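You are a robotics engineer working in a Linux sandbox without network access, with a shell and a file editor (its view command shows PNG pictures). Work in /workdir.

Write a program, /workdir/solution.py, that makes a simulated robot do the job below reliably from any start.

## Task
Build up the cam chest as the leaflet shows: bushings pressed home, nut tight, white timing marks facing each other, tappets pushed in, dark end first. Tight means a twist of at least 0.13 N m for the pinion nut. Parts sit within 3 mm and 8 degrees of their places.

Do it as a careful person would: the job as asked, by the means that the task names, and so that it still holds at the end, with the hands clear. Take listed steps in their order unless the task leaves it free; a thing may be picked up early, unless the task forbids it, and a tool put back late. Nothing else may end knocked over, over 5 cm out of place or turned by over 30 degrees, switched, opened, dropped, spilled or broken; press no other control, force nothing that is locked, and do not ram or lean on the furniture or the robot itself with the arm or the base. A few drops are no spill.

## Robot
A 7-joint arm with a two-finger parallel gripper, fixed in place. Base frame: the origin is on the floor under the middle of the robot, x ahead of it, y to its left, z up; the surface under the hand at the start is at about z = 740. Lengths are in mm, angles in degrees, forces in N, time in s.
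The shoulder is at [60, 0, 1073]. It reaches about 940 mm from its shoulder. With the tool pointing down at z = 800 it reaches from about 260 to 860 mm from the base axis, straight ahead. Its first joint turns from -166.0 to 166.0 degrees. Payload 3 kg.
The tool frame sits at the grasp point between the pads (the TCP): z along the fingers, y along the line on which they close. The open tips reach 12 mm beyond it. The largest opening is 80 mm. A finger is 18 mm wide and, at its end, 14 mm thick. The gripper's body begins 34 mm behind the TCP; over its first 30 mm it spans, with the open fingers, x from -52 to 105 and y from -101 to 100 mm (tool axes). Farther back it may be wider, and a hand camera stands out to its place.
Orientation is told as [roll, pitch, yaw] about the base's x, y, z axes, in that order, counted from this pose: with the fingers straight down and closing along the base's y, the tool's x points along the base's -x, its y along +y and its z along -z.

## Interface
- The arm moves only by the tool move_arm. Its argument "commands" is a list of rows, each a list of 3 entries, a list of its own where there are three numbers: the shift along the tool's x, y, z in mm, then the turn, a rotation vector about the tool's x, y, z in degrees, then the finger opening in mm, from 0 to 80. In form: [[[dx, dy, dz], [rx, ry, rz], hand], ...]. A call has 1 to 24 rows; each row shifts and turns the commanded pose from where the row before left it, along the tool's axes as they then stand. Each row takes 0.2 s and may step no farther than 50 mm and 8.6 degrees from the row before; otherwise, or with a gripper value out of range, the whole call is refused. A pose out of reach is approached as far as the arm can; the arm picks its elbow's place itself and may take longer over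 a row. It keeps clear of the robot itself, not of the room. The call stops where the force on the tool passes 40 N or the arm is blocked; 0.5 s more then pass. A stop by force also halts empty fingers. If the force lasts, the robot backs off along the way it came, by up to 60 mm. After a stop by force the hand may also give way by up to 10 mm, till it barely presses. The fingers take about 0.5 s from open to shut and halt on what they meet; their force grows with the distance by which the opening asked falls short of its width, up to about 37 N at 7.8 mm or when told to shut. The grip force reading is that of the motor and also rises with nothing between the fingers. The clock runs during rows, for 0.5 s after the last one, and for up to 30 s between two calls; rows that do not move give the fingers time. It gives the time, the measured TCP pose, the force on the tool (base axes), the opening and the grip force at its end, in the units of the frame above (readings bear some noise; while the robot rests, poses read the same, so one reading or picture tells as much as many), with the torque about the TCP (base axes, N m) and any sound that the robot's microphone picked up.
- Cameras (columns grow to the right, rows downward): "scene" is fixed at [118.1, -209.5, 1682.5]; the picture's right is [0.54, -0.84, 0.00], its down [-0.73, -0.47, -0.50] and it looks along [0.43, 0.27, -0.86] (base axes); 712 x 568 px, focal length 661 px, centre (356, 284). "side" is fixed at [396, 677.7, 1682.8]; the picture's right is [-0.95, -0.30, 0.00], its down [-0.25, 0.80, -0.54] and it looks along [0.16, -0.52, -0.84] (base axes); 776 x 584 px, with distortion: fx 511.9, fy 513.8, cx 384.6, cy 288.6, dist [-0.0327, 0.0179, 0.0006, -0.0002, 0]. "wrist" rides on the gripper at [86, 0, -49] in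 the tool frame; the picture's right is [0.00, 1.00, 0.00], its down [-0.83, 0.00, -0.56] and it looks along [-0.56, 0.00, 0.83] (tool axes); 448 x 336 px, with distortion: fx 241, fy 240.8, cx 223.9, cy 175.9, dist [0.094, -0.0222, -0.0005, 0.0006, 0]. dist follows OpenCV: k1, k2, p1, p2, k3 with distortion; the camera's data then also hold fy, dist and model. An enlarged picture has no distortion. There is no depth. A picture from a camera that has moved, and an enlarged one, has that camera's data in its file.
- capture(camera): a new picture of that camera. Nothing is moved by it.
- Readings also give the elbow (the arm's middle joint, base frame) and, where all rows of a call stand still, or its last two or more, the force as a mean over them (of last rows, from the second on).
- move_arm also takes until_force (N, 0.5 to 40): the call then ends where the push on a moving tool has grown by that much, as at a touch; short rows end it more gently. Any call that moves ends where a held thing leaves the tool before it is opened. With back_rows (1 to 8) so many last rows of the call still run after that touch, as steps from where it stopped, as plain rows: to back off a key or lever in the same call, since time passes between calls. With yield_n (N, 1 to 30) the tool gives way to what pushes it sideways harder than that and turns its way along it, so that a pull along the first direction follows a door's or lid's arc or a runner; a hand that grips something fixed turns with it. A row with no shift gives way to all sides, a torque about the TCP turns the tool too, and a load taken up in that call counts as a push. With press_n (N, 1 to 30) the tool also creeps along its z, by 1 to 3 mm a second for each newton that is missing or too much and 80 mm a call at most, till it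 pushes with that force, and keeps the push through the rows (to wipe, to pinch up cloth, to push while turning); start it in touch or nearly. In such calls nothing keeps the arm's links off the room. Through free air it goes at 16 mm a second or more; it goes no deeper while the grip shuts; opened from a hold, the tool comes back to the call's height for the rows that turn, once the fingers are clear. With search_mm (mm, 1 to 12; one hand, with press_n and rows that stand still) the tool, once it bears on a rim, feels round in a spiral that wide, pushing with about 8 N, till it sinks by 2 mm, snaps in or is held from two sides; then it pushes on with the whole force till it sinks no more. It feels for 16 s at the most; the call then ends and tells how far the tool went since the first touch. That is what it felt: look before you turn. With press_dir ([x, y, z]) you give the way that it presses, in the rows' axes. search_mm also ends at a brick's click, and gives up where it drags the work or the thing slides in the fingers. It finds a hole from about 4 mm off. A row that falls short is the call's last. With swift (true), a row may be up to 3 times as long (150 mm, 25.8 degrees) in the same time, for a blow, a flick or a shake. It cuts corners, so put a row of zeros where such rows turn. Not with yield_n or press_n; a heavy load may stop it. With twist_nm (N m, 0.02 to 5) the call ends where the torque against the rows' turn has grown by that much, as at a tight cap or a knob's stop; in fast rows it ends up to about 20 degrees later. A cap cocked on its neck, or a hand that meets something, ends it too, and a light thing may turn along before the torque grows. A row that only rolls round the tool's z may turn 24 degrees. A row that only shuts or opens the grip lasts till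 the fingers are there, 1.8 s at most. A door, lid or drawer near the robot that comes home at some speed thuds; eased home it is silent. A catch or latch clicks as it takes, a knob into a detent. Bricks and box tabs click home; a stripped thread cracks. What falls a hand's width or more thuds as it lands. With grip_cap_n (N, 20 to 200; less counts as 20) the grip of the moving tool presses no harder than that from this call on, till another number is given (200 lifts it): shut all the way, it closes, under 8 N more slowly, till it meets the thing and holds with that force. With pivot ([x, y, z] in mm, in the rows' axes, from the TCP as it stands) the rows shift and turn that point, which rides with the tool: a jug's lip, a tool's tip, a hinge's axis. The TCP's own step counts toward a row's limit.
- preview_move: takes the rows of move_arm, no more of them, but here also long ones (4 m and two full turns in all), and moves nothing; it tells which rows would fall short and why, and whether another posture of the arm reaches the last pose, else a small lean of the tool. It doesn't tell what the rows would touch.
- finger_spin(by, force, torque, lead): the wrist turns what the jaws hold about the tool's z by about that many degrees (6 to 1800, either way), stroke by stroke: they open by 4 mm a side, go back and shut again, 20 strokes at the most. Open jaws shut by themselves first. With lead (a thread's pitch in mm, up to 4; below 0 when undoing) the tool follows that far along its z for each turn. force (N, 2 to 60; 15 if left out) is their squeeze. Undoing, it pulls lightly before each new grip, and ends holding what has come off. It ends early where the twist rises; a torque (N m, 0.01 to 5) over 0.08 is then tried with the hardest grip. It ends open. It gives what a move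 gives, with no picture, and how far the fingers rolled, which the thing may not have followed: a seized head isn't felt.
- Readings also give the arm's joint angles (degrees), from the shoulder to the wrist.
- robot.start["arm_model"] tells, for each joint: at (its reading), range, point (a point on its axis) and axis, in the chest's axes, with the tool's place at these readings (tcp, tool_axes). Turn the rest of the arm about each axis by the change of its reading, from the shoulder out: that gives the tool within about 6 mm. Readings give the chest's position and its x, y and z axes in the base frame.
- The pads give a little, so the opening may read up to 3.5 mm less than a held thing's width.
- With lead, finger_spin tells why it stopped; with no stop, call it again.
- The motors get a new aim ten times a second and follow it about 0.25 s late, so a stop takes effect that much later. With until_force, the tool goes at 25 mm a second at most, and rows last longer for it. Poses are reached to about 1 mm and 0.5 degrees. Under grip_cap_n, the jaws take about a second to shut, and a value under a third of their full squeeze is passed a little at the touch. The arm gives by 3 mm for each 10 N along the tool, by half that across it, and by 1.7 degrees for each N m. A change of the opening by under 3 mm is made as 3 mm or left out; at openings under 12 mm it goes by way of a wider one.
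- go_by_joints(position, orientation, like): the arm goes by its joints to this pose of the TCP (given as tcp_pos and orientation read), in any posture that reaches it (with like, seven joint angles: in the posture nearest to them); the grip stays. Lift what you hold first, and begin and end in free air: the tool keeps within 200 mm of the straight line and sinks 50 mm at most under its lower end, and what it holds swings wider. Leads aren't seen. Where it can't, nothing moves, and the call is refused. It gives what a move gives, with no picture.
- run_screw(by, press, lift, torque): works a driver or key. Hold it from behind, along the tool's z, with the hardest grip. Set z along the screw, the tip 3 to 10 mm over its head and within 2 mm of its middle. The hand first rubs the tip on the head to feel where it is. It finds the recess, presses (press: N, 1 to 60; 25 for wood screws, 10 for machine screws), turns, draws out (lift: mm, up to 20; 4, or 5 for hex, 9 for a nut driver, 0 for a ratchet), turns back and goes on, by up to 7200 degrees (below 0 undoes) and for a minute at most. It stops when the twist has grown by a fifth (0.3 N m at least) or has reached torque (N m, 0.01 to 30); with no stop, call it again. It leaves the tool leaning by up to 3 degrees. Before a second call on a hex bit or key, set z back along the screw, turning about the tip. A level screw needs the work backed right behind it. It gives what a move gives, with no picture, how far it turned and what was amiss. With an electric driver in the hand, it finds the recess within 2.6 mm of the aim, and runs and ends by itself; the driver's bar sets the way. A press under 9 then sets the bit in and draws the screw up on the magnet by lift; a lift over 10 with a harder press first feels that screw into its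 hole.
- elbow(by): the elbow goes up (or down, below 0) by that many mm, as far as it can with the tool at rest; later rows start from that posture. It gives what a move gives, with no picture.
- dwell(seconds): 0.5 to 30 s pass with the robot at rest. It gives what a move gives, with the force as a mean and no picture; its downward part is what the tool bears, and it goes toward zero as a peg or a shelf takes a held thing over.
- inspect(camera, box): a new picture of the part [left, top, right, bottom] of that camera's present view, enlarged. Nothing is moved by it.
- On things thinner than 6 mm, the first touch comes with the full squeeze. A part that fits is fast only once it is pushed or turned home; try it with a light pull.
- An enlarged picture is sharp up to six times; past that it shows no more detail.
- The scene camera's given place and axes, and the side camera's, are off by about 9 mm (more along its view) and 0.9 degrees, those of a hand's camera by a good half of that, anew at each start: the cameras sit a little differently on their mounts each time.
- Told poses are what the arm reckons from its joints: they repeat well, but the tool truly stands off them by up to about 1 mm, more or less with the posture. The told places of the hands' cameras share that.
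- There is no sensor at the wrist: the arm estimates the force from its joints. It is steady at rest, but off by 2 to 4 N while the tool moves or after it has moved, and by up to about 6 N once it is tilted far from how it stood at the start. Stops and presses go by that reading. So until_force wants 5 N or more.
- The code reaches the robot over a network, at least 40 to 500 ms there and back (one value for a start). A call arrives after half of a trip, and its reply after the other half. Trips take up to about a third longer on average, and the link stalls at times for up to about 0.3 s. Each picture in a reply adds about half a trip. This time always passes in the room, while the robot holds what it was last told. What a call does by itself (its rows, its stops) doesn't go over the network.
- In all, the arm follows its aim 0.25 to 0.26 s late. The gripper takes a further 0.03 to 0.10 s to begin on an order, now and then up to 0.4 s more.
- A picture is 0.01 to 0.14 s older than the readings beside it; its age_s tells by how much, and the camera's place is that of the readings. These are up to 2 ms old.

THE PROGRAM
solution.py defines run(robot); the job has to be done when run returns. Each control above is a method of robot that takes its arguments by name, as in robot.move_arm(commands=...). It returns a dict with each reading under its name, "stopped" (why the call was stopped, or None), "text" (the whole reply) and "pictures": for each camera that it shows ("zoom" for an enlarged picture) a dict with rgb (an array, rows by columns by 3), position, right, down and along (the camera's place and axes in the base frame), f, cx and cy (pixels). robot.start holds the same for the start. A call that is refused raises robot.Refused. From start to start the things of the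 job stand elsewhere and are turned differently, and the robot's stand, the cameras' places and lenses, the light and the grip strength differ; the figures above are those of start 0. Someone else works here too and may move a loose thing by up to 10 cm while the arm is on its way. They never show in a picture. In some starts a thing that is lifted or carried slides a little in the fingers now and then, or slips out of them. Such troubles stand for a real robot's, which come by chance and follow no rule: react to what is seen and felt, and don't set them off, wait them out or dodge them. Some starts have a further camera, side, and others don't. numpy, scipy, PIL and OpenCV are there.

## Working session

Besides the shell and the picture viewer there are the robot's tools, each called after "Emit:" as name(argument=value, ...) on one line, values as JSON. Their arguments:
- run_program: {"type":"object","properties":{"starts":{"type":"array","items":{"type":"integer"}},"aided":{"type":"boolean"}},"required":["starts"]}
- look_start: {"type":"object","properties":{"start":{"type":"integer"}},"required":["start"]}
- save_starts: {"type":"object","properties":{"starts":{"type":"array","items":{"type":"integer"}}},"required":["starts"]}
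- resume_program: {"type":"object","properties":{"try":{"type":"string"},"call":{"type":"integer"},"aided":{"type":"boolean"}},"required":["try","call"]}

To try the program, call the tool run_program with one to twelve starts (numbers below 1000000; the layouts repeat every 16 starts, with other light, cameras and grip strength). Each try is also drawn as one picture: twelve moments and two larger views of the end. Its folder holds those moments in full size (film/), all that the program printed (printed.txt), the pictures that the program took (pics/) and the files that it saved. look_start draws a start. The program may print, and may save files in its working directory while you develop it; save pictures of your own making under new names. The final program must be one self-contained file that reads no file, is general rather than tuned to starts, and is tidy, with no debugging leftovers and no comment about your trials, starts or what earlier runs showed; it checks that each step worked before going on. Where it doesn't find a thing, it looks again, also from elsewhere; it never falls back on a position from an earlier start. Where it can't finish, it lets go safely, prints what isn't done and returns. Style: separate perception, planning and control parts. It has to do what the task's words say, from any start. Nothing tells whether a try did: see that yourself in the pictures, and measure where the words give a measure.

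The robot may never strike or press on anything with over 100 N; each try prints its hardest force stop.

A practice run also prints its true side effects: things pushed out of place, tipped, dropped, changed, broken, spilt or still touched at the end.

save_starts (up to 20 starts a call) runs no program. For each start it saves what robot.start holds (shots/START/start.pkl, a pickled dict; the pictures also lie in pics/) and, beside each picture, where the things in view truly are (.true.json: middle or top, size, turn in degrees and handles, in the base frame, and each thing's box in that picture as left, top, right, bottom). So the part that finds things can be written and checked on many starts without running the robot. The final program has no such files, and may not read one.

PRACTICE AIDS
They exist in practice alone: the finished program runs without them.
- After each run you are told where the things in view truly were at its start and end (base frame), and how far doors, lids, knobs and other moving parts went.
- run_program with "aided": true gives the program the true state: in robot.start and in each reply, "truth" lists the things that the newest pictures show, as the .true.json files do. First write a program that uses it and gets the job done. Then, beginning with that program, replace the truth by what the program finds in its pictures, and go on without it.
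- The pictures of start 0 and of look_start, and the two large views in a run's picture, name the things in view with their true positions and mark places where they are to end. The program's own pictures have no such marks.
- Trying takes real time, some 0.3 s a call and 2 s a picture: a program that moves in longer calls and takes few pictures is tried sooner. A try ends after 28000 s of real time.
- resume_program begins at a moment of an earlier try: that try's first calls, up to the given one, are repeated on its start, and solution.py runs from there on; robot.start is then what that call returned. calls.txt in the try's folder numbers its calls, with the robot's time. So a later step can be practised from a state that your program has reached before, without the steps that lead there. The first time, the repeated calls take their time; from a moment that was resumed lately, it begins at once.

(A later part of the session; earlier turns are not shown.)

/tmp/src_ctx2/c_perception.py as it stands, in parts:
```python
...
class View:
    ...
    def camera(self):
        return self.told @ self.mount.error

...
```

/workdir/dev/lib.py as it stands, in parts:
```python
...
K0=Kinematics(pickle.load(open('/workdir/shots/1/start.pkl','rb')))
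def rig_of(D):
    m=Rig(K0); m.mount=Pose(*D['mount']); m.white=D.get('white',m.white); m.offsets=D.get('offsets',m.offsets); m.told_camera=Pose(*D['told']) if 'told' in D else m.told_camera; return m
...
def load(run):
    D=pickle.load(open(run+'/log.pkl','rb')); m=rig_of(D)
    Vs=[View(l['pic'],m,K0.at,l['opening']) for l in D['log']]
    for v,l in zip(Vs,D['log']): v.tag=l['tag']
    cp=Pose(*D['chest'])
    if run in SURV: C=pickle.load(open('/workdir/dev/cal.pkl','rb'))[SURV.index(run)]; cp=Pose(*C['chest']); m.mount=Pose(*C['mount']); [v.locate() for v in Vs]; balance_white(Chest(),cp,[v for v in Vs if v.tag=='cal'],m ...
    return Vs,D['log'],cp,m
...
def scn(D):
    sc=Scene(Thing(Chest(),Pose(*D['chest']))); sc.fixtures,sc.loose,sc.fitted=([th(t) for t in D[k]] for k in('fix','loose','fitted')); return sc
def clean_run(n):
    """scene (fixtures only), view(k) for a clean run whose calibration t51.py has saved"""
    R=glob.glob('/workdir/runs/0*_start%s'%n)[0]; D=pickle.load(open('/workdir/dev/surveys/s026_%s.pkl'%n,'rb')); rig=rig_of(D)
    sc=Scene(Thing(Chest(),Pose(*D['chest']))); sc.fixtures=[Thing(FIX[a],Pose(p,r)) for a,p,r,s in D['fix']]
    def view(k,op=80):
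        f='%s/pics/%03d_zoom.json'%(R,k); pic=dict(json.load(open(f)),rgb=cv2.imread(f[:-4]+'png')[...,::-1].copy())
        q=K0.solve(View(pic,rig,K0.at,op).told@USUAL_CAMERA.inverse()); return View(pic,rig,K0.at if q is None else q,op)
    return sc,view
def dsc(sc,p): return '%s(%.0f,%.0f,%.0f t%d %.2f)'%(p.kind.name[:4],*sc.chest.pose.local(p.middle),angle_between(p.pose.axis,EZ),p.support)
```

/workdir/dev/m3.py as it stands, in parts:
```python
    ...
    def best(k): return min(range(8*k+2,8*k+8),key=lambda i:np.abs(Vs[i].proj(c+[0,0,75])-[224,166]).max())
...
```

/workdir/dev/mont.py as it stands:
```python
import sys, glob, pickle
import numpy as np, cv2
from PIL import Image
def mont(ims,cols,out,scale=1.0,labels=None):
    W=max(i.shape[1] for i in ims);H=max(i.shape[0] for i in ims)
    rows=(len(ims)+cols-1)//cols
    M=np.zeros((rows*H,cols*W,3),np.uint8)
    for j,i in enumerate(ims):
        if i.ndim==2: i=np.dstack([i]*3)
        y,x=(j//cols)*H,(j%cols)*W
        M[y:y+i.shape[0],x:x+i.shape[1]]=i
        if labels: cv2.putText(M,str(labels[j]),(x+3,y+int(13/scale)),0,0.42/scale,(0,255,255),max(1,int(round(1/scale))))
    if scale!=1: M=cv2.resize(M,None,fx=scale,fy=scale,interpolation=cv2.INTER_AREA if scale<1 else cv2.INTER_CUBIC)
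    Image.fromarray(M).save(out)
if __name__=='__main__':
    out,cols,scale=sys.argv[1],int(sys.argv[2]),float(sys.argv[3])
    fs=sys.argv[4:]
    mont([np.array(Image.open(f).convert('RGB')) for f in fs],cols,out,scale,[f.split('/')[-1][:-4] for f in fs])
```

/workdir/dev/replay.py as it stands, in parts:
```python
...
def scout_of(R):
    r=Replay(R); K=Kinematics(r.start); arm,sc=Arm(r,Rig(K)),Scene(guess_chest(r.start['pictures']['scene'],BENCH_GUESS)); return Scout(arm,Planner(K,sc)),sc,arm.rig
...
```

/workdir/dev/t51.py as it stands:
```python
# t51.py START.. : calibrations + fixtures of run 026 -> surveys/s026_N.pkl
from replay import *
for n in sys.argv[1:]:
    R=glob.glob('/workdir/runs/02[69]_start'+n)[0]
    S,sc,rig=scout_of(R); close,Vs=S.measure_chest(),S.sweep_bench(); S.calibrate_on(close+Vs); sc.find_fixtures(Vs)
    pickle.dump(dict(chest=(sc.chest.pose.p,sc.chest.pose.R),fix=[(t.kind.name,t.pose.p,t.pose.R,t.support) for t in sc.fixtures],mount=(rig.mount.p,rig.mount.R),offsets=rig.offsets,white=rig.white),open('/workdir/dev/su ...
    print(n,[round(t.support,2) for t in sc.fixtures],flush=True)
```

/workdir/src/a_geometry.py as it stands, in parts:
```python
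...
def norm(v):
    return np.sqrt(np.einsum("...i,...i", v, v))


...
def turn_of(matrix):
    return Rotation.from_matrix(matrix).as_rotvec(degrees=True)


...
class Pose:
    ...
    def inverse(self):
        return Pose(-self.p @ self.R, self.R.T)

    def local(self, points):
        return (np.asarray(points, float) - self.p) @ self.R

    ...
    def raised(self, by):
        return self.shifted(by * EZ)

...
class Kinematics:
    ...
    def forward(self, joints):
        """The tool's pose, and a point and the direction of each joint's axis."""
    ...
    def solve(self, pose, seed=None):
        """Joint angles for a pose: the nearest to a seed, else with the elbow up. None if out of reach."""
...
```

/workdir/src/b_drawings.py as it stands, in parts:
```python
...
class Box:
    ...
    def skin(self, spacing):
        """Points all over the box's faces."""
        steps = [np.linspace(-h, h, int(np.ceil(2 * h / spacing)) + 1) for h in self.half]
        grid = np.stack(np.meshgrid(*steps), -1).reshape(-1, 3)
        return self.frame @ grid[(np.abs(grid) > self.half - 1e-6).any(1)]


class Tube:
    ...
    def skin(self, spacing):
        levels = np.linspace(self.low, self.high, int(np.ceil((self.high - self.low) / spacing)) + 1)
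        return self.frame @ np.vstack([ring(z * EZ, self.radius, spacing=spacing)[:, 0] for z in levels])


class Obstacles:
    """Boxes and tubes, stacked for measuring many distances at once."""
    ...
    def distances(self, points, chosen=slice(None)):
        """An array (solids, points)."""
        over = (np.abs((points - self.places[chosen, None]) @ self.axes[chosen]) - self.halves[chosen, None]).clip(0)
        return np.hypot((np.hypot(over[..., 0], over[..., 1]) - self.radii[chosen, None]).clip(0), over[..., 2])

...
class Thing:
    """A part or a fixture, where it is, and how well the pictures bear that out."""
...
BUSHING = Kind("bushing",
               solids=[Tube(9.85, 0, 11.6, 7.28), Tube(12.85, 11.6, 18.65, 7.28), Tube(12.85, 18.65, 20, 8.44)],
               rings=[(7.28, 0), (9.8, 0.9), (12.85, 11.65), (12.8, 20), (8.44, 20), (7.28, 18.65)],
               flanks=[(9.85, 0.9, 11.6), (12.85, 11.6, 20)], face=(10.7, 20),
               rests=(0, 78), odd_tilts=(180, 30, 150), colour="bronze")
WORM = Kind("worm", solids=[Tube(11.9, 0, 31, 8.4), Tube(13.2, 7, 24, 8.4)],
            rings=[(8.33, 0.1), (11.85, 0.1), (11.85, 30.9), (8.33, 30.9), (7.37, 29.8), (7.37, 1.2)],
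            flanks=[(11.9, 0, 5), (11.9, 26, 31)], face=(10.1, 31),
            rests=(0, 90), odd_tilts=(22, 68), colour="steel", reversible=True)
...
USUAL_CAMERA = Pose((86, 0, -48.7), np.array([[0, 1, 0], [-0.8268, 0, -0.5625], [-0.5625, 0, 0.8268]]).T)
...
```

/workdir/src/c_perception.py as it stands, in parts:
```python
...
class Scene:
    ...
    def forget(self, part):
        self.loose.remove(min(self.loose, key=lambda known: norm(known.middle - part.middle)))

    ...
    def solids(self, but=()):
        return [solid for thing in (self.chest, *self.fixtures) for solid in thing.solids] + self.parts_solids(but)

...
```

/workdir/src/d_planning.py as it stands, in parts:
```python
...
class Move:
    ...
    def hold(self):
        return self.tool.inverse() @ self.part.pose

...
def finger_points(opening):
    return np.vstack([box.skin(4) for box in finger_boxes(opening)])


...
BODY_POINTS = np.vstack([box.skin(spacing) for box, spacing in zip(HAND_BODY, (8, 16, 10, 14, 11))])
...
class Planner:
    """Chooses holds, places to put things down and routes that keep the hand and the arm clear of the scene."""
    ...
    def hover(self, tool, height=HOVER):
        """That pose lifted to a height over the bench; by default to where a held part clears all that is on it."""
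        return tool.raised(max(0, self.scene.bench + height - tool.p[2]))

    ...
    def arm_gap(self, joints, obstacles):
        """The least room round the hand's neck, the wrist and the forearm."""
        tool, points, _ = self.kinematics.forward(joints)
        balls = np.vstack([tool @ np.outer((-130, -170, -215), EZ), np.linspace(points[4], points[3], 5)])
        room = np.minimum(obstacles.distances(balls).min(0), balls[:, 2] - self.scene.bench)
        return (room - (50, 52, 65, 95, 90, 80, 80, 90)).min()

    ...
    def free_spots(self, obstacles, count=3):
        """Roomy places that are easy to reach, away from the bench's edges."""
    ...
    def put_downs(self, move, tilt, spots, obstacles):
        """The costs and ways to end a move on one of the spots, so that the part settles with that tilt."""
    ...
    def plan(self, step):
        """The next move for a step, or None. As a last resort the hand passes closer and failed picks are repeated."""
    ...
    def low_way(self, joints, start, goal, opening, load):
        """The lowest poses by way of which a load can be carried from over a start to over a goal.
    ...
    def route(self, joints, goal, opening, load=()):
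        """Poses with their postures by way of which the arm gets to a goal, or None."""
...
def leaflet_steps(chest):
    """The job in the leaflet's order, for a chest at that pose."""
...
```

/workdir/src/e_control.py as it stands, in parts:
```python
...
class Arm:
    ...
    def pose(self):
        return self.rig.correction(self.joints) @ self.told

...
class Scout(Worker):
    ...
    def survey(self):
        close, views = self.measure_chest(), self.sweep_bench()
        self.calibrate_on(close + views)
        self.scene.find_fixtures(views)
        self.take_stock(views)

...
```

View /tmp/a.png

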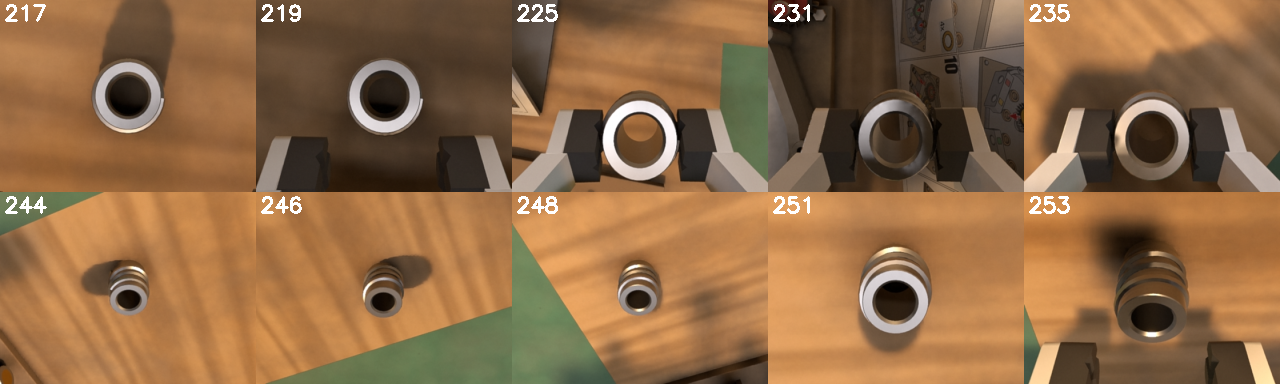

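```bash
cd /workdir && cat dev/replay.py; cat > dev/t58.py <<'E'
from replay import *
R=glob.glob('/workdir/runs/029_start2022')[0]
S,sc,rig=scout_of(R); S.survey()
pickle.dump(dict(chest=(sc.chest.pose.p,sc.chest.pose.R),fix=[(t.kind.name,t.pose.p,t.pose.R,t.support) for t in sc.fixtures],loose=[(t.kind.name,t.pose.p,t.pose.R,t.support) for t in sc.loose],fitted=[],mount=(rig.mount.p,rig.mount.R),offsets=rig.offsets,white=rig.white),open('/workdir/dev/surveys/full_2022.pkl','wb'))
print([dsc(sc,p) for p in sc.loose])
E
cd dev && time python3 t58.py
```

```text
# replay.py RUNDIR.. : rebuild surveys/N.pkl from a run's pics (no log needed)
from lib import *
class Replay:
    class Refused(Exception): pass
    def __init__(s,R):
        n=int(R.split('start')[1]); s.start=pickle.load(open('/workdir/shots/%d/start.pkl'%(n%16),'rb')); s.files=iter(sorted(glob.glob(R+'/pics/*_zoom.json')))
        for c in('wrist','scene'): s.start['pictures'][c]=s.pic(R+'/pics/000_%s.json'%c)
    def pic(s,f): return dict(json.load(open(f)),rgb=cv2.imread(f[:-4]+'png')[...,::-1].copy())
    def inspect(s,**k): return dict(pictures=dict(zoom=s.pic(next(s.files))))
    def go_by_joints(s,position,orientation,like): return {'tcp_pos':position,'orientation':orientation,'joint angles':like,'opening':80,'stopped':None}
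def scout_of(R):
    r=Replay(R); K=Kinematics(r.start); arm,sc=Arm(r,Rig(K)),Scene(guess_chest(r.start['pictures']['scene'],BENCH_GUESS)); return Scout(arm,Planner(K,sc)),sc,arm.rig
def surveyed(R):
    S,sc,m=scout_of(R); close,Vs=S.measure_chest(),S.sweep_bench(); S.calibrate_on(close+Vs); return Vs,sc
RUNS=[r for r in sorted(glob.glob('/workdir/runs/01[3-7]_*')+glob.glob('/workdir/runs/0[2-9]?_*')) if len(glob.glob(r+'/pics/*zoom.json'))>74 and os.path.exists(r+'/pics/002_zoom.json')]
Rig.note_camera=lambda *a: None
['tapp(-45,-344,27 t89 0.50)', 'tapp(-45,-298,27 t89 0.53)', 'tapp(-45,-252,27 t89 0.53)', 'tapp(-45,-206,27 t90 0.53)', 'shim(36,-344,18 t0 0.61)', 'shim(36,-298,18 t0 0.62)', 'shim(36,-252,17 t0 0.66)', 'shim(36,-206,17 t0 0.63)', 'gree(-185,54,36 t0 0.61)', 'blue(-117,-67,36 t0 0.65)', 'bush(-85,454,10 t0 0.65)', 'bush(212,382,10 t0 0.62)', 'bush(149,294,10 t0 0.61)', 'bush(-135,425,10 t0 0.60)', 'worm(216,-315,16 t0 0.64)', 'nut(114,-279,13 t0 0.62)', 'pini(-229,-162,5 t0 0.56)', 'yell(-104,261,25 t59 0.51)', 'red (75,156,33 t35 0.55)']
real	1m16.092s
user	1m27.345s
sys	0m0.704s
```

```bash
cd /workdir/dev && cat > t59.py <<'E'
from lib import *
D=pickle.load(open('/workdir/dev/surveys/full_2022.pkl','rb')); sc=scn(D); rig=rig_of(D); C=sc.chest.pose
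steps=leaflet_steps(C); sc.fitted=[Thing(s.kind,s.home) for s in steps[:4]]; sc.loose=[p for p in sc.loose if p.kind is not BUSHING]
print('chest',C.p,C.yaw,[(t.kind.name,C.local(t.pose.p).round()[:2],round(t.pose.yaw-C.yaw),round(t.support,2)) for t in sc.fixtures])
P=Planner(K0,sc); m=P.plan(steps[4]); print(m.final,m.tilt,'tool',m.tool.p,C.local(m.tool.p),C.R.T@m.tool.axis,'target',m.target.p,C.local(m.target.p))
sc.forget(m.part)
tool=m.target.raised(25)@m.hold.inverse(); load=[m.hold@s.skin(10) for s in WORM.solids]
start=m.tool.raised(22); q=K0.solve(start,K0.solve(P.hover(m.standoff)))
way=P.low_way(q,start,tool,25,load)
for w in way: print('way',w.p,C.local(w.p),'cam',w@USUAL_CAMERA.p,(w.R@USUAL_CAMERA.axis),K0.solve(w))
q0=K0.solve(way[0],q); print('q0',q0)
for w in way[1:]:
    r=P.route(q0,w,25,load)
    for pose,j in r:
        print(' route',pose.p,j)
        for jj in np.linspace(q0,j,12):
            t=K0.forward(jj)[0]; print('    ',t.p.round(),C.local(t.p).round(),'cam',(t@USUAL_CAMERA.p).round(),(t.R@USUAL_CAMERA.axis))
        q0=j
E
python3 t59.py
```

```text
chest [ 353.35 -466.21  739.66] -44.991470721773844 [('leaflet', array([181., -12.]), 2, 0.73), ('tappet tray', array([ -45., -275.]), 0, 0.55), ('shim tray', array([  36., -275.]), 0, 0.71), ('gear tray', array([  1., 254.]), 182, 0.8), ('bushing tray', array([ 15., 380.]), -90, 0.53), ('worm tray', array([ 123., -247.]), -3, 0.54)]
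False 0 tool [ 279.78 -838.63  766.9 ] [ 211.27 -315.39   27.24] [ 0.71  0.01 -0.71] target [522.99 -56.06 740.16] [-170.   410.     0.5]
way [ 279.78 -838.63  909.66] [ 211.27 -315.39  170.  ] cam [ 298.65 -857.05 1004.9 ] [ 0.13 -0.13 -0.98] [-83.24  58.58  11.19  64.59  39.38  24.5  112.22]
way [ 230.28 -789.14  909.66] [ 141.27 -315.39  170.  ] cam [ 249.15 -807.56 1004.9 ] [ 0.13 -0.13 -0.98] [-89.91  46.98  15.27  84.37  50.8   19.78  97.28]
way [525.11 -52.39 924.66] [-171.1  414.1  185. ] cam [ 511.93  -75.23 1019.9 ] [-0.09 -0.16 -0.98] [ 11.51  14.52  -5.21 124.51 -34.99  74.48 -33.94]
q0 [-82.28  58.48   9.68  64.4   41.3   24.97 111.4 ]
 route [ 230.28 -789.14  909.66] [-89.91  46.98  15.27  84.37  50.8   19.78  97.28]
     [ 280. -839.  910.] [ 211. -315.  170.] cam [ 299. -857. 1005.] [ 0.13 -0.13 -0.98]
     [ 275. -835.  910.] [ 205. -317.  170.] cam [ 293. -854. 1005.] [ 0.14 -0.13 -0.98]
     [ 270. -832.  910.] [ 199. -318.  170.] cam [ 288. -850. 1005.] [ 0.14 -0.13 -0.98]
     [ 265. -828.  910.] [ 193. -318.  170.] cam [ 283. -847. 1005.] [ 0.14 -0.13 -0.98]
     [ 260. -824.  910.] [ 187. -319.  170.] cam [ 279. -843. 1005.] [ 0.14 -0.13 -0.98]
     [ 256. -820.  910.] [ 181. -319.  170.] cam [ 274. -838. 1005.] [ 0.14 -0.13 -0.98]
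     [ 251. -815.  910.] [ 175. -319.  170.] cam [ 269. -834. 1006.] [ 0.14 -0.13 -0.98]
     [ 247. -811.  910.] [ 168. -319.  170.] cam [ 265. -829. 1005.] [ 0.14 -0.13 -0.98]
     [ 243. -806.  910.] [ 162. -318.  170.] cam [ 261. -824. 1005.] [ 0.14 -0.13 -0.98]
     [ 238. -800.  910.] [ 155. -317.  170.] cam [ 257. -819. 1005.] [ 0.14 -0.13 -0.98]
     [ 234. -795.  910.] [ 148. -317.  170.] cam [ 253. -813. 1005.] [ 0.14 -0.13 -0.98]
     [ 230. -789.  910.] [ 141. -315.  170.] cam [ 249. -808. 1005.] [ 0.13 -0.13 -0.98]
 route [525.11 -52.39 924.66] [ 11.51  14.52  -5.21 124.51 -34.99  74.48 -33.94]
     [ 230. -789.  910.] [ 141. -315.  170.] cam [ 249. -808. 1005.] [ 0.13 -0.13 -0.98]
     [ 346. -732.  906.] [ 183. -193.  167.] cam [ 386. -729.  997.] [ 0.02 -0.18 -0.98]
     [ 442. -657.  901.] [197. -73. 161.] cam [ 488. -626.  982.] [-0.03 -0.28 -0.96]
     [ 514. -571.  894.] [188.  39. 154.] cam [ 550. -514.  965.] [-0.01 -0.38 -0.93]
     [ 564. -481.  887.] [159. 138. 147.] cam [ 577. -406.  950.] [ 0.07 -0.44 -0.9 ]
     [ 592. -392.  882.] [116. 221. 142.] cam [ 576. -314.  940.] [ 0.17 -0.44 -0.88]
     [ 601. -310.  879.] [ 65. 286. 139.] cam [ 559. -242.  938.] [ 0.26 -0.38 -0.89]
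     [ 597. -237.  880.] [ 10. 334. 140.] cam [ 537. -191.  943.] [ 0.3  -0.28 -0.91]
     [ 583. -176.  884.] [-43. 368. 145.] cam [ 517. -155.  955.] [ 0.27 -0.18 -0.94]
     [ 564. -126.  893.] [-92. 390. 154.] cam [ 506. -128.  974.] [ 0.18 -0.11 -0.98]
     [544. -85. 907.] [-135.  404.  167.] cam [ 505. -104.  996.] [ 0.05 -0.1  -0.99]
     [525. -52. 925.] [-171.  414.  185.] cam [ 512.  -75. 1020.] [-0.09 -0.16 -0.98]
```

```bash
cd /workdir/dev && cat >> t59.py <<'E'
print('-----')
sc2,view=clean_run(2022)
v=view(231,25); T=v.camera@USUAL_CAMERA.inverse(); print('tool at 231',T.p,C.local(T.p),C.R.T@T.axis,C.R.T@T.R[:,1],K0.solve(T))
cards=Obstacles(sc.cards()); allo=Obstacles(sc.solids())
for dz in (0,-24,-40,-60,-80,-100,-140):
    t=T.raised(dz); print(dz,'body gap',cards.distances(t@BODY_POINTS).min().round(1),'fing',allo.distances(t@finger_points(25)).min().round(1),'load',allo.distances(t@np.vstack(load)).min().round(1),'arm',P.arm_gap(K0.solve(t),allo).round(1))
obst=Obstacles(sc.solids()); spots=P.free_spots(obst)
for cost,mv in P.put_downs(m,0,spots,obst)[:8]:
    tool=mv.target.raised(25)@m.hold.inverse(); way=P.low_way(q,start,tool,25,load); q0=K0.solve(way[0],q); best=(1e9,)
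    for w in way[1:]:
        for pose,j in P.route(q0,w,25,load) or []:
            for jj in np.linspace(q0,j,60):
                t=K0.forward(jj)[0]; e=norm((t.p-T.p)[:2])+3*norm(turn_of(t.R.T@T.R))
                if e<best[0]: best=(round(e,1),(t.p-T.p).round(),turn_of(t.R.T@T.R).round(),cards.distances(t@BODY_POINTS).min().round(1),P.arm_gap(jj,allo).round(1),jj.round())
            q0=j
    print(round(cost,3),C.local(mv.target.p).round(),len(way),[round(w.p[2]) for w in way],j.round(),best)
E
python3 t59.py | sed -n '/-----/,$p'
```

```text
-----
tool at 231 [ 517.72 -556.07  937.03] [179.78  52.67 197.37] [ 0.03  0.71 -0.7 ] [ 1.   -0.03  0.01] [-65.    46.85   5.95  72.8   41.    77.12  60.36]
0 body gap 10.0 fing 59.3 load 67.1 arm 90.0
-24 body gap 0.0 fing 47.9 load 55.6 arm 78.6
-40 body gap 0.0 fing 40.3 load 48.0 arm 71.0
-60 body gap 0.0 fing 30.8 load 38.5 arm 61.5
-80 body gap 0.0 fing 21.3 load 29.0 arm 51.9
-100 body gap 0.0 fing 11.8 load 19.5 arm 42.4
-140 body gap 0.0 fing 0.0 load 0.5 arm 23.4
1.54 [-170.  410.    0.] 3 [910, 910, 925] [ 12.  15.  -5. 125. -35.  74. -34.] (np.float64(101.4), array([  7.,  -0., -44.]), array([14., 27.,  9.]), np.float64(14.8), np.float64(105.1), array([-61.,  38.,   9.,  96.,  26.,  36.,  59.]))
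1.541 [-190. -330.    0.] 2 [850, 850] [-115.   32.    6.  110.   44.   63.   41.] (np.float64(632.3), array([-238., -283.,  -87.]), array([ 62.,   1., -62.]), np.float64(57.5), np.float64(99.0), array([-83.,  66.,  12.,  60.,  42.,  22., 108.]))
1.542 [-190. -330.    0.] 2 [835, 850] [-114.   25.    8.  124.   69.   44.   45.] (np.float64(632.2), array([-238., -282., -102.]), array([ 62.,   1., -62.]), np.float64(50.4), np.float64(86.5), array([-83.,  68.,  12.,  59.,  42.,  22., 107.]))
1.557 [-190. -330.    0.] 2 [835, 835] [-130.   28.   31.  127.  105.   17.   34.] (np.float64(632.2), array([-238., -282., -102.]), array([ 62.,   1., -62.]), np.float64(50.4), np.float64(86.5), array([-83.,  68.,  12.,  59.,  42.,  22., 107.]))
1.563 [-190. -330.    0.] 2 [850, 865] [-111.   40.    5.   93.   26.   83.   32.] (np.float64(573.4), array([-502.,  -66.,  -86.]), array([ 13.,   6., -17.]), np.float64(317.9), np.float64(158.8), array([-107.,   43.,    6.,   89.,   28.,   75.,   42.]))
1.564 [-170.  410.    0.] 3 [865, 865, 880] [  4.  26.  -3. 113. -19.  83. -19.] (np.float64(100.2), array([-21.,  22., -86.]), array([14., 17.,  6.]), np.float64(22.8), np.float64(97.0), array([-68.,  39.,  15., 101.,  37.,  36.,  49.]))
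1.569 [-170.  410.    0.] 3 [895, 895, 895] [ 14.  10.  -7. 138. -57.  55. -40.] (np.float64(119.3), array([ -3.,   1., -61.]), array([13., 33., 16.]), np.float64(16.7), np.float64(106.6), array([-61.,  38.,  10.,  99.,  20.,  29.,  57.]))
1.644 [-170.  410.    0.] 3 [880, 880, 880] [ 10.   6.  -9. 147. -88.  37. -40.] (np.float64(162.6), array([-11.,   1., -68.]), array([ 9., 41., 28.]), np.float64(22.5), np.float64(110.7), array([-61.,  37.,  10., 103.,   8.,  23.,  54.]))
```

```bash
cd /workdir; python3 - <<'E'
import json,glob
d=json.load(open(glob.glob('/workdir/shots/1/pics/*scene*.true.json')[0]))
for t in (d if isinstance(d,list) else d['things']): print({k:v for k,v in t.items() if k!='box'})
E
cat runs/029_start2018/printed.txt | cut -c1-150; cd dev; python3 t57.py
```

```text
{'name': 'red cam gear', 'centre': [794.0, 343.0, 776.0], 'size': [59.0, 59.0, 72.0], 'yaw': -145.0, 'tilt': 0, 'foot_top_z': [740.0, 812.0]}
{'name': 'yellow cam gear', 'centre': [556.0, 488.0, 776.0], 'size': [59.0, 59.0, 72.0], 'yaw': -129.0, 'tilt': 0, 'foot_top_z': [740.0, 812.0]}
{'name': 'green cam gear', 'centre': [488.0, 51.0, 776.0], 'size': [59.0, 59.0, 72.0], 'yaw': 120.0, 'tilt': 0, 'foot_top_z': [740.0, 812.0]}
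{'name': 'blue cam gear', 'centre': [363.0, 390.0, 776.0], 'size': [59.0, 59.0, 72.0], 'yaw': -128.0, 'tilt': 0, 'foot_top_z': [740.0, 812.0]}
{'name': 'oil pump worm', 'centre': [724.0, -41.0, 755.0], 'size': [27.0, 26.0, 31.0], 'yaw': 129.0, 'tilt': 0, 'foot_top_z': [740.0, 771.0]}
{'name': 'pinion gear', 'centre': [804.0, -279.0, 745.0], 'size': [32.0, 32.0, 10.0], 'yaw': -39.0, 'tilt': 0, 'foot_top_z': [740.0, 750.0]}
{'name': 'tappet', 'centre': [464.0, -180.0, 768.0], 'size': [19.0, 19.0, 66.0], 'yaw': -104.0, 'tilt': 90, 'foot_top_z': [758.0, 777.0]}
{'name': 'brass shim', 'centre': [572.0, -202.0, 757.0], 'size': [27.0, 26.0, 3.0], 'yaw': -101.0, 'tilt': 0, 'foot_top_z': [756.0, 759.0]}
{'name': 'tappet', 'centre': [452.0, -225.0, 768.0], 'size': [19.0, 19.0, 66.0], 'yaw': -104.0, 'tilt': 90, 'foot_top_z': [758.0, 777.0]}
{'name': 'brass shim', 'centre': [563.0, -247.0, 757.0], 'size': [27.0, 26.0, 3.0], 'yaw': -101.0, 'tilt': 0, 'foot_top_z': [756.0, 759.0]}
{'name': 'tappet', 'centre': [441.0, -269.0, 768.0], 'size': [19.0, 19.0, 66.0], 'yaw': -104.0, 'tilt': 90, 'foot_top_z': [758.0, 777.0]}
{'name': 'brass shim', 'centre': [555.0, -292.0, 757.0], 'size': [27.0, 26.0, 3.0], 'yaw': -101.0, 'tilt': 0, 'foot_top_z': [756.0, 759.0]}
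{'name': 'tappet', 'centre': [429.0, -314.0, 768.0], 'size': [19.0, 19.0, 66.0], 'yaw': -104.0, 'tilt': 90, 'foot_top_z': [758.0, 777.0]}
{'name': 'brass shim', 'centre': [546.0, -338.0, 757.0], 'size': [27.0, 26.0, 3.0], 'yaw': -101.0, 'tilt': 0, 'foot_top_z': [756.0, 759.0]}
{'name': 'bronze bushing', 'centre': [432.0, 314.0, 750.0], 'size': [26.0, 25.0, 20.0], 'yaw': -54.0, 'tilt': 0, 'foot_top_z': [740.0, 760.0]}
{'name': 'bronze bushing', 'centre': [668.0, 388.0, 758.0], 'size': [26.0, 25.0, 20.0], 'yaw': 142.0, 'tilt': 0, 'foot_top_z': [748.0, 768.0]}
pinion: the arm was stopped: stopped in row 4: the held thing left the tool; the commanded pose is now the measured one
yellow shim: the arm was stopped: the held thing left the tool; the commanded pose is now the measured one
blue shim: the fingers met something on the way to the shim
blue shim: the fingers met something on the way to the shim
blue shim: the fingers met something on the way to the shim
blue shim: the fingers met something on the way to the shim
blue shim: the fingers met something on the way to the shim
blue shim: the fingers met something on the way to the shim
blue shim: the fingers met something on the way to the shim
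blue shim: the fingers met something on the way to the shim
blue shim: the fingers met something on the way to the shim
blue shim: the fingers met something on the way to the shim
Stopped, as the blue shim has been tried too often. Not done: blue shim, red tappet, yellow tappet, green tappet, blue tappet.
[('leaflet', array([211.,  55.]), 4, 1.0), ('tappet tray', array([-155., -238.]), -10, 1.0), ('shim tray', array([ -28., -261.]), -9, 1.0), ('gear tray', array([-19., 242.]), 2, 1.0), ('bushing tray', array([ 15., 380.]), -90, 1.0), ('worm tray', array([ 106., -275.]), -3, 1.0)]
shim(-51,-157,11 t51 0.54) [ 0.01 -0.78  0.63]
shim 0 tcp [ -51.5 -161.5   22.1] z [ 0.04  0.36 -0.93] y [0.99 0.07 0.07] bite 0.5 skew 0.0 0.0 lowest 5.4 gaps [ 1.   3.7  6.6 10.4 15.  16.7 21.5] [20.  0.  6.]
shim 0 tcp [ -51.5 -161.5   22.1] z [ 0.04  0.36 -0.93] y [-0.99 -0.07 -0.07] bite 0.5 skew 0.0 0.0 lowest 5.4 gaps [ 1.   3.7  6.6 10.4 15.  16.7 21.5] [20.  0.  6.]
shim 0 tcp [ -51.5 -161.5   22.1] z [ 0.04  0.36 -0.93] y [0.99 0.07 0.07] bite 0.5 skew 0.0 0.0 lowest 5.4 gaps [ 1.   3.7  6.6 10.4 15.  16.7 21.5] [20.  0.  6.]
shim 0 tcp [ -51.5 -161.5   22.1] z [ 0.04  0.36 -0.93] y [-0.99 -0.07 -0.07] bite 0.5 skew 0.0 0.0 lowest 5.4 gaps [ 1.   3.7  6.6 10.4 15.  16.7 21.5] [20.  0.  6.]
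tappet 90 tcp [-155.6 -214.3   31. ] z [ 0.  0. -1.] y [0.17 0.99 0.  ] bite 8.0 skew 0.0 0.0 lowest 19.0 gaps [ 4.9  4.9  5.8  8.6  9.8 12.1 17.3] [-171. -212.   11.]
tappet 90 tcp [-155.6 -214.3   31. ] z [ 0.  0. -1.] y [-0.17 -0.99 -0.  ] bite 8.0 skew 0.0 0.0 lowest 19.0 gaps [ 4.9  4.9  5.8  8.6  9.8 12.1 17.3] [-171. -212.   11.]
```

```bash
cd /workdir && sed -n 1,330p src/c*.py
```

```text
# ======================================================================================
# Perception
# ======================================================================================

class Rig:
    """What is peculiar to this robot: what its joints' readings are off by, where in the tool's frame the hand camera
    is told to be, how it truly sits on that place, and how it renders grey."""

    def __init__(self, kinematics):
        self.kinematics, self.offsets, self.mount = kinematics, np.zeros(7), Pose()
        self.told_camera, self.tellings = USUAL_CAMERA, 0
        self.white = np.float32([1, 0.85, 0.71])

    def note_camera(self, told):
        """Takes one more telling of the camera's pose in the tool's frame into the mean."""
        self.tellings += 1
        self.told_camera = self.told_camera.towards(told, 1 / self.tellings)

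    def correction(self, joints):
        """What takes a told pose of the hand to the true one in that posture."""
        return self.kinematics.forward(joints + self.offsets)[0] @ self.kinematics.forward(joints)[0].inverse()


def grain_of(image, strictness=1.0):
    """Each pixel's edge as a complex number: twice the direction across it, and a length from 0 (none) to 1."""
    across, down = (cv2.Sobel(image, cv2.CV_32F, *order, scale=1 / 8) for order in ((1, 0), (0, 1)))

    def total(product):
        return cv2.transform(product, np.ones((1, 3), np.float32))

    xx, yy, xy = total(across * across), total(down * down), total(across * down)
    faint = strictness * (1.5 + 0.02 * np.sqrt(total(image * image)))
    grain = (xx - yy + 2j * xy) / (xx + yy + faint ** 2 + 0.3 * cv2.blur(xx + yy, (5, 5)))
    grain[[0, -1]] = grain[:, [0, -1]] = 0
    return grain.astype(np.complex64)


class View:
    """One undistorted picture of the hand camera."""

    def __init__(self, picture, rig, joints, opening):
        self.rgb = np.asarray(picture["rgb"], np.uint8)
        axes = np.array([picture["right"], picture["down"], picture["along"]], float).T
        self.told = Pose(picture["position"], Rotation.from_matrix(axes).as_matrix())
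        self.rig, self.joints, self.opening = rig, joints, opening
        self.f = float(picture["f"])
        self.centre = vec(picture["cx"], picture["cy"]) - 0.5
        self.size = vec(self.rgb.shape[1], self.rgb.shape[0])
        self.locate()

    def locate(self):
        """Works out where the hand and the camera truly were, from what is now known of the rig."""
        corrected = self.rig.correction(self.joints) @ self.told
        self.tool, self.camera = corrected @ self.rig.told_camera.inverse(), corrected @ self.rig.mount
        self.fingers = [box.moved(self.tool) for box in finger_boxes(self.opening)]

    @property
    @lru_cache(16)
    def smooth(self):
        return cv2.GaussianBlur(self.rgb.astype(np.float32), (0, 0), 0.8)

    @cached_property
    def grain(self):
        return grain_of(self.smooth) * self.clear_of(self.fingers)

    def clear_of(self, solids):
        """A mask of the pixels that show none of these solids."""
        coarse = np.stack(np.meshgrid(*(np.arange(1.5, n, 4) for n in self.size)), -1)
        points = (self.camera.p + 1000 * self.rays(coarse)).reshape(-1, 3)
        hidden = np.any([solid.hides(points, self.camera.p, 1) for solid in solids], 0).reshape(coarse.shape[:2])
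        return cv2.resize(hidden.astype(np.float32), self.rgb.shape[1::-1]) == 0

    def project(self, points):
        local = self.camera.local(points)
        return self.centre + self.f * local[..., :2] / np.maximum(local[..., 2:], 1.0)

    def shows(self, pixels, border=3):
        return ((pixels >= border) & (pixels <= self.size - 1 - border)).all(-1)

    def scale(self, point):
        """Pixels per mm at that point."""
        return self.f / max(self.camera.local(point)[2], 1.0)

    def rays(self, pixels):
        flat = (np.asarray(pixels, float) - self.centre) / self.f
        return np.concatenate([flat, np.ones_like(flat[..., :1])], -1) @ self.camera.R.T

    def onto_level(self, pixels, height):
        eye, rays = self.camera.p, self.rays(pixels)
        return eye + rays * (height - eye[2]) / np.minimum(rays[..., 2:], -1e-3)

    def sees(self, point, border=3, screens=()):
        return bool(self.shows(self.project(point), border)
                    and not any(solid.hides(point[None], self.camera.p)[0] for solid in [*self.fingers, *screens]))

    def agreement(self, pixels, normals, shifts):
        """How well the picture's grain follows these edges, for each shift of them: about 0 by chance, 1 at best."""
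        stride = vec(1, self.size[0])
        places = (np.rint(pixels) @ stride).astype(int) + (np.rint(shifts) @ stride).astype(int)[:, None]
        grain = self.grain.take(places, mode="clip")
        wanted = (normals[:, 0] - 1j * normals[:, 1]) ** 2
        wanted -= wanted.sum() / max(len(wanted), 1)
        return (grain @ wanted.astype(np.complex64)).real / max(np.abs(wanted).sum(), 30)

    def sample(self, pixels):
        """The colours at an array (rows, columns, 2) of pixels."""
        pixels = pixels.astype(np.float32)
        return cv2.remap(self.smooth, pixels, None, cv2.INTER_LINEAR, borderMode=cv2.BORDER_REPLICATE)

    def trace(self, shape, pose, screens=()):
        """The shape's visible edges: their points, their pixels and their normals in the picture."""
        eye = self.camera.p
        edges = unhidden(placed(shape.edges(pose.local(eye)), pose), eye, [*self.fingers, *screens], 0.7)
        pixels = self.project(edges[:, 0])
        along = unit(self.project(edges[:, 0] + 0.05 * edges[:, 1]) - pixels)
        keep = self.shows(pixels)
        return edges[keep, 0], pixels[keep], along[keep, ::-1] * (-1, 1)

    def nearest_edges(self, pixels, normals, reach):
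        """Along each normal, the offset of the likeliest edge within about `reach` pixels, and a weight for it."""
        step = 0.5 if reach < 3 else 1.0
        offsets = np.arange(-np.ceil(2.5 * reach + 2), np.ceil(2.5 * reach + 2) + 0.1, step)
        line = pixels[:, None] + offsets[:, None] * normals[:, None]
        aside = 1.5 * normals[:, None, ::-1] * (-1, 1)
        left, middle, right = self.sample(line - aside), self.sample(line), self.sample(line + aside)
        profile = (left + middle + right) / 3
        across = norm(profile[:, 2:] - profile[:, :-2]) / (2 * step)
        along = norm(right - left)[:, 1:-1] / 3
        faint = 2.0 + 0.025 * norm(profile[:, 1:-1])
        strength = across ** 2 / (across ** 2 + 3 * along ** 2 + faint ** 2)
        peak = (across[:, 1:-1] >= across[:, :-2]) & (across[:, 1:-1] > across[:, 2:])
        weights = peak * strength[:, 1:-1] * np.exp(-0.5 * (offsets[2:-2] / reach) ** 2)
        rows, best = np.arange(len(pixels)), weights.argmax(1)
        a, b, c = (across[rows, best + k] for k in range(3))
        between_samples = np.clip((a - c) / np.minimum(a - 2 * b + c, -1e-6), -1, 1)
        return offsets[best + 2] + 0.5 * step * between_samples, weights[rows, best]

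    def misfit(self, shape, pose, reach, screens=()):
        """Edge points, the directions in which the picture would shift them, by how many mm, and weights."""
        points, pixels, normals = self.trace(shape, pose, screens)
        if len(points) == 0:
            return np.zeros((0, 3)), np.zeros((0, 3)), np.zeros(0), np.zeros(0)
        camera = self.camera
        scales = self.f / camera.local(points)[:, 2]
        offsets, weights = self.nearest_edges(pixels, normals, max(0.9, reach * scales.mean()))
        depthward = -((pixels - self.centre) * normals).sum(1) / self.f
        return points, np.c_[normals, depthward] @ camera.R.T, offsets / scales, weights


def motion_rows(points, directions, about):
    """How far a shift (mm) and a turn (degrees) about a point carry each point along its direction."""
    return np.c_[directions, np.radians(np.cross(points - about, directions))]


def fit_pose(shape, pose, views, reaches, freedom, screens=(), about=None):
    """Moves a shape onto the edges in the views. Freedom: how far it may shift and turn in the axes of `about`.

    Gives the pose and its support: the share of the edges that the pictures bear out, in the weakest direction.
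    """
    middle, size = pose @ shape.middle, norm(shape.lines[:, 0] - shape.middle).max()
    about = about or Pose(middle)
    before = [[solid for solid in screens if solid.hides(middle[None], view.camera.p, size)[0]] for view in views]
    stiffness = np.diag(1 / np.maximum(np.array(freedom, float), 1e-4) ** 2)
    moved = np.zeros(6)
    for reach in reaches:
        misfits = [view.misfit(shape, pose, reach, solids) for view, solids in zip(views, before)]
        if sum(len(misfit[0]) for misfit in misfits) < 10:
            return pose, 0.0
        points, directions, gaps, weights = map(np.concatenate, zip(*misfits))
        rows = motion_rows(about.local(points), directions @ about.R, moved[:3])
        weighted = rows.T * weights / (3 * reach) ** 2
        step = np.linalg.solve(weighted @ rows + stiffness, weighted @ gaps - stiffness @ moved)
        pose = pose.turned(turn(about.R @ step[3:]), about @ moved[:3]).shifted(about.R @ step[:3])
        moved += step
    shares = np.linalg.solve(directions.T @ directions + np.eye(3),
                             directions.T * weights @ directions + weights.mean() * np.eye(3))
    return pose, float(np.linalg.eigvals(shares).real.min()) * min(1, len(points) / 40)


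def calibrate_roughly(chest, pose, sightings, rig):
    """Makes the chest's poses as spotted in single views agree, by moving the camera's mount."""
    marks = np.array([*chest.patches.values(), *(vec(x, y, chest.WALL_TOP) for x, y in chest.BOSSES)])
    seen = [(view, view.project(spotted @ marks)) for view, spotted in sightings]

    def unpack(x):
        rig.mount = Pose(x[4:7], turn(x[7:]))
        for view, _ in seen:
            view.locate()
        return Pose(pose.p + x[:3], yawed(x[3]) @ pose.R)

    def misses(x):
        points = unpack(x) @ marks
        return np.concatenate([(view.project(points) - pixels).ravel() for view, pixels in seen]
                              + [x / vec(20, 20, 10, 5, 8, 8, 8, 0.7, 0.7, 0.7)])

    return unpack(least_squares(misses, np.zeros(10), loss="soft_l1").x)


def calibrate(chest, pose, views, rig):
    """Fits the chest's pose, the camera's mount and the joints' offsets together to views from several sides."""
    def equations(view, reach):
        points, directions, gaps, weights = view.misfit(chest, pose, reach)
        _, pivots, axes = rig.kinematics.forward(view.joints)
        by_joints = [motion_rows(points, directions, pivot)[:, 3:] @ axis for pivot, axis in zip(pivots, axes)]
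        by_mount = motion_rows(view.camera.local(points), directions @ view.camera.R, 0)
        return np.c_[motion_rows(points, directions, pose.p), -by_mount, -np.transpose(by_joints)], gaps, weights

    stiffness = np.diag(1 / vec(20, 20, 5, 1e-3, 1e-3, 5, 8, 8, 8, 1, 1, 1, *[0.1] * 7) ** 2)
    for reach in (6, 6, 5, 5, 4, 4, 3, 3, 2, 2, 1.5, 1, 1, 0.7, 0.5, 0.4, 0.4):
        rows, gaps, weights = map(np.concatenate, zip(*(equations(view, reach) for view in views)))
        weighted = rows.T * weights / (3 * reach) ** 2
        pull = stiffness @ np.r_[np.zeros(12), rig.offsets]
        step = np.linalg.solve(weighted @ rows + stiffness, weighted @ gaps - pull)
        pose = pose.turned(turn(step[3:6]), pose.p).shifted(step[:3])
        rig.mount, rig.offsets = rig.mount @ Pose(step[6:9], turn(step[9:12])), rig.offsets + step[12:]
        for view in views:
            view.locate()
    return pose, float(weights.mean())


PAINTS = ("red", "yellow", "green", "blue")
COLOURS = {
    "red": ((-16, 16), (0.4, 1)), "yellow": ((38, 64), (0.45, 1)),
    "green": ((80, 165), (0.22, 1)), "blue": ((195, 255), (0.3, 1)),
    "bronze": ((15, 41), (0.42, 1)), "brass": ((39, 70), (0.3, 1)), "steel": ((0, 360), (0, 0.42)),
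}


def colour_mask(rgb, name):
    """Where an image has that colour's range of hue and saturation."""
    hue, saturation, value = cv2.split(cv2.cvtColor(np.asarray(rgb, np.float32) / 255, cv2.COLOR_RGB2HSV))
    (low, high), (palest, deepest) = COLOURS[name]
    return ((hue - low) % 360 <= high - low) & (saturation >= palest) & (saturation <= deepest) & (value > 0.06)


def colour_spots(view, name, height, smallest, largest):
    """Where spots of that colour and area (in square mm) would lie at that height."""
    mask = colour_mask(view.smooth / view.rig.white, name)
    _, _, stats, middles = cv2.connectedComponentsWithStats(mask.astype(np.uint8))
    spots = view.onto_level(middles[1:], height)
    return [spot for spot, area in zip(spots, stats[1:, cv2.CC_STAT_AREA])
            if smallest < area / view.scale(spot) ** 2 < largest]


def spot_chest(chest, view, bench):
    """The chest's rough pose from the pattern of its four coloured patches, or None."""
    spots = {name: colour_spots(view, name, bench + chest.BLOCK_TOP, 40, 450) for name in PAINTS}
    eye, best, best_count = view.camera.p, None, 2.2
    for one, other in itertools.combinations(PAINTS, 2):
        span = chest.patches[other] - chest.patches[one]
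        for a, b in itertools.product(spots[one], spots[other]):
            scale = norm(b - a) / norm(span)
            if abs(scale - 1) < 0.2:
                R = yawed(heading(b - a) - heading(span))
                pose = Pose(eye + (a - eye) / scale - R @ chest.patches[one], R)
                misses = [norm(eye + (spots[name] - eye) / scale - pose @ patch).min()
                          for name, patch in chest.patches.items() if spots[name]]
                if (count := np.exp(-np.square(misses) / 100).sum()) > best_count:
                    best, best_count = pose, count
    if best is None:
        return None
    pose, support = fit_pose(chest, best, [view], (5, 4, 3, 2, 1.5, 1, 1), (20, 20, 20, 0, 0, 5))
    return pose if support > 0.28 else None


def guess_chest(overview, bench):
    """A first guess at the chest: on the bench where the fixed camera looks."""
    eye, gaze = np.array(overview["position"]), np.array(overview["along"])
    place = eye + gaze * (bench - eye[2]) / gaze[2]
    return Thing(Chest(), Pose(place, yawed(heading(place))))


def grain_map(views, frame, low, high, height, cell):
    """The views' mean grain on a level plane: columns run along the frame's x, rows along its y."""
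    size = tuple(np.ceil((np.array(high) - low) / cell).astype(int).tolist())
    total, count = np.zeros(size[::-1], np.complex64), np.full(size[::-1], 0.5, np.float32)
    for view in views:
        camera = view.camera
        plane = np.c_[cell * camera.R.T @ frame.R[:, :2], camera.local(frame @ vec(*low, height))]
        to_picture = np.r_[view.f * plane[:2] + np.outer(view.centre, plane[2]), plane[2:]]
        flags = cv2.INTER_LINEAR | cv2.WARP_INVERSE_MAP
        clear = view.clear_of(view.fingers).astype(np.uint8)
        seen = cv2.erode(cv2.warpPerspective(clear, to_picture, size, flags=flags), None)
        left, top, width, depth = cv2.boundingRect(seen)
        if min(width, depth) > 5:
            part = np.s_[top:top + depth, left:left + width]
            total[part] += seen[part] * grain_of(cv2.warpPerspective(view.smooth, to_picture, size, flags=flags)[part])
            count += seen
    return total / count


def find_fixture(fixture, views, frame, low, high, yaws, taken=()):
    """A fixture where it is likeliest between two corners of a frame on the bench, away from those taken."""
    cell, reach = 2.0, int(norm(fixture.outlines[0][:, 0, :2]).max() / 2) + 2
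    grains = [grain_map(views, frame, low, high, outline[0, 0, 2], cell) for outline in fixture.outlines]
    grain = cv2.copyMakeBorder(np.dstack(grains).view(np.float32), *[reach] * 4, cv2.BORDER_CONSTANT)
    best = best_yaw = 0
    for yaw in yaws:
        stencil = np.zeros((2 * reach + 1, 2 * reach + 1, len(grains)), np.complex64)
        for layer, outline in enumerate(fixture.outlines):
            points, tangents = placed(outline, Pose(R=yawed(yaw))).transpose(1, 2, 0)
            columns, rows = np.rint(points[:2] / cell).astype(int) + reach
            np.add.at(stencil, (rows, columns, layer), (tangents[1] - 1j * tangents[0]) ** 2 / len(outline))
        score = cv2.matchTemplate(grain, stencil.view(np.float32), cv2.TM_CCORR)
        best, best_yaw = np.maximum(score, best), np.where(score > best, yaw, best_yaw)
    poses = [frame @ Pose((*(low + cell * pixel), 0), yawed(best_yaw[pixel[1], pixel[0]] + flip))
             for pixel in peaks(best, 12, 0.05) for flip in (0, 180)]
    poses = [pose for pose in poses if all(other.solids[0].distance(pose.p) > 15 for other in taken)]

    def best_fit(starts):
        fits = []
        for pose in starts:
            near = [view for view in views if view.shows(view.project(pose @ fixture.lines[::10, 0])).mean() > 0.2]
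            fits.append(Thing(fixture, *fit_pose(fixture, pose, near, (3, 2, 1, 1), (8, 8, 0, 0, 0, 3))))
        return max(fits, key=lambda fit: fit.support)

    rough = best_fit([pose @ Pose(y * EY) for pose in poses[:6] or [frame] for y in (0, -9, 9, -18, 18)]).pose
    count = int(fixture.solids[0].half[1] / 8)
    rough = best_fit([rough @ Pose(8 * i * EY) for i in range(-count, count + 1)]).pose
    return best_fit([rough @ Pose((x, y, 0)) for x, y in itertools.product((0, -8, 8), repeat=2)])


def follow_tray(tray, views, screens):
    """A tray where the views show its plate, if that plainly isn't where it was."""
    plate = Fixture(tray.kind.name, [], tray.kind.outlines[:1])
    shown = {view: points for view in views if len(points := view.trace(plate, tray.pose, screens)[0]) > 25}

    def fit(start):
```

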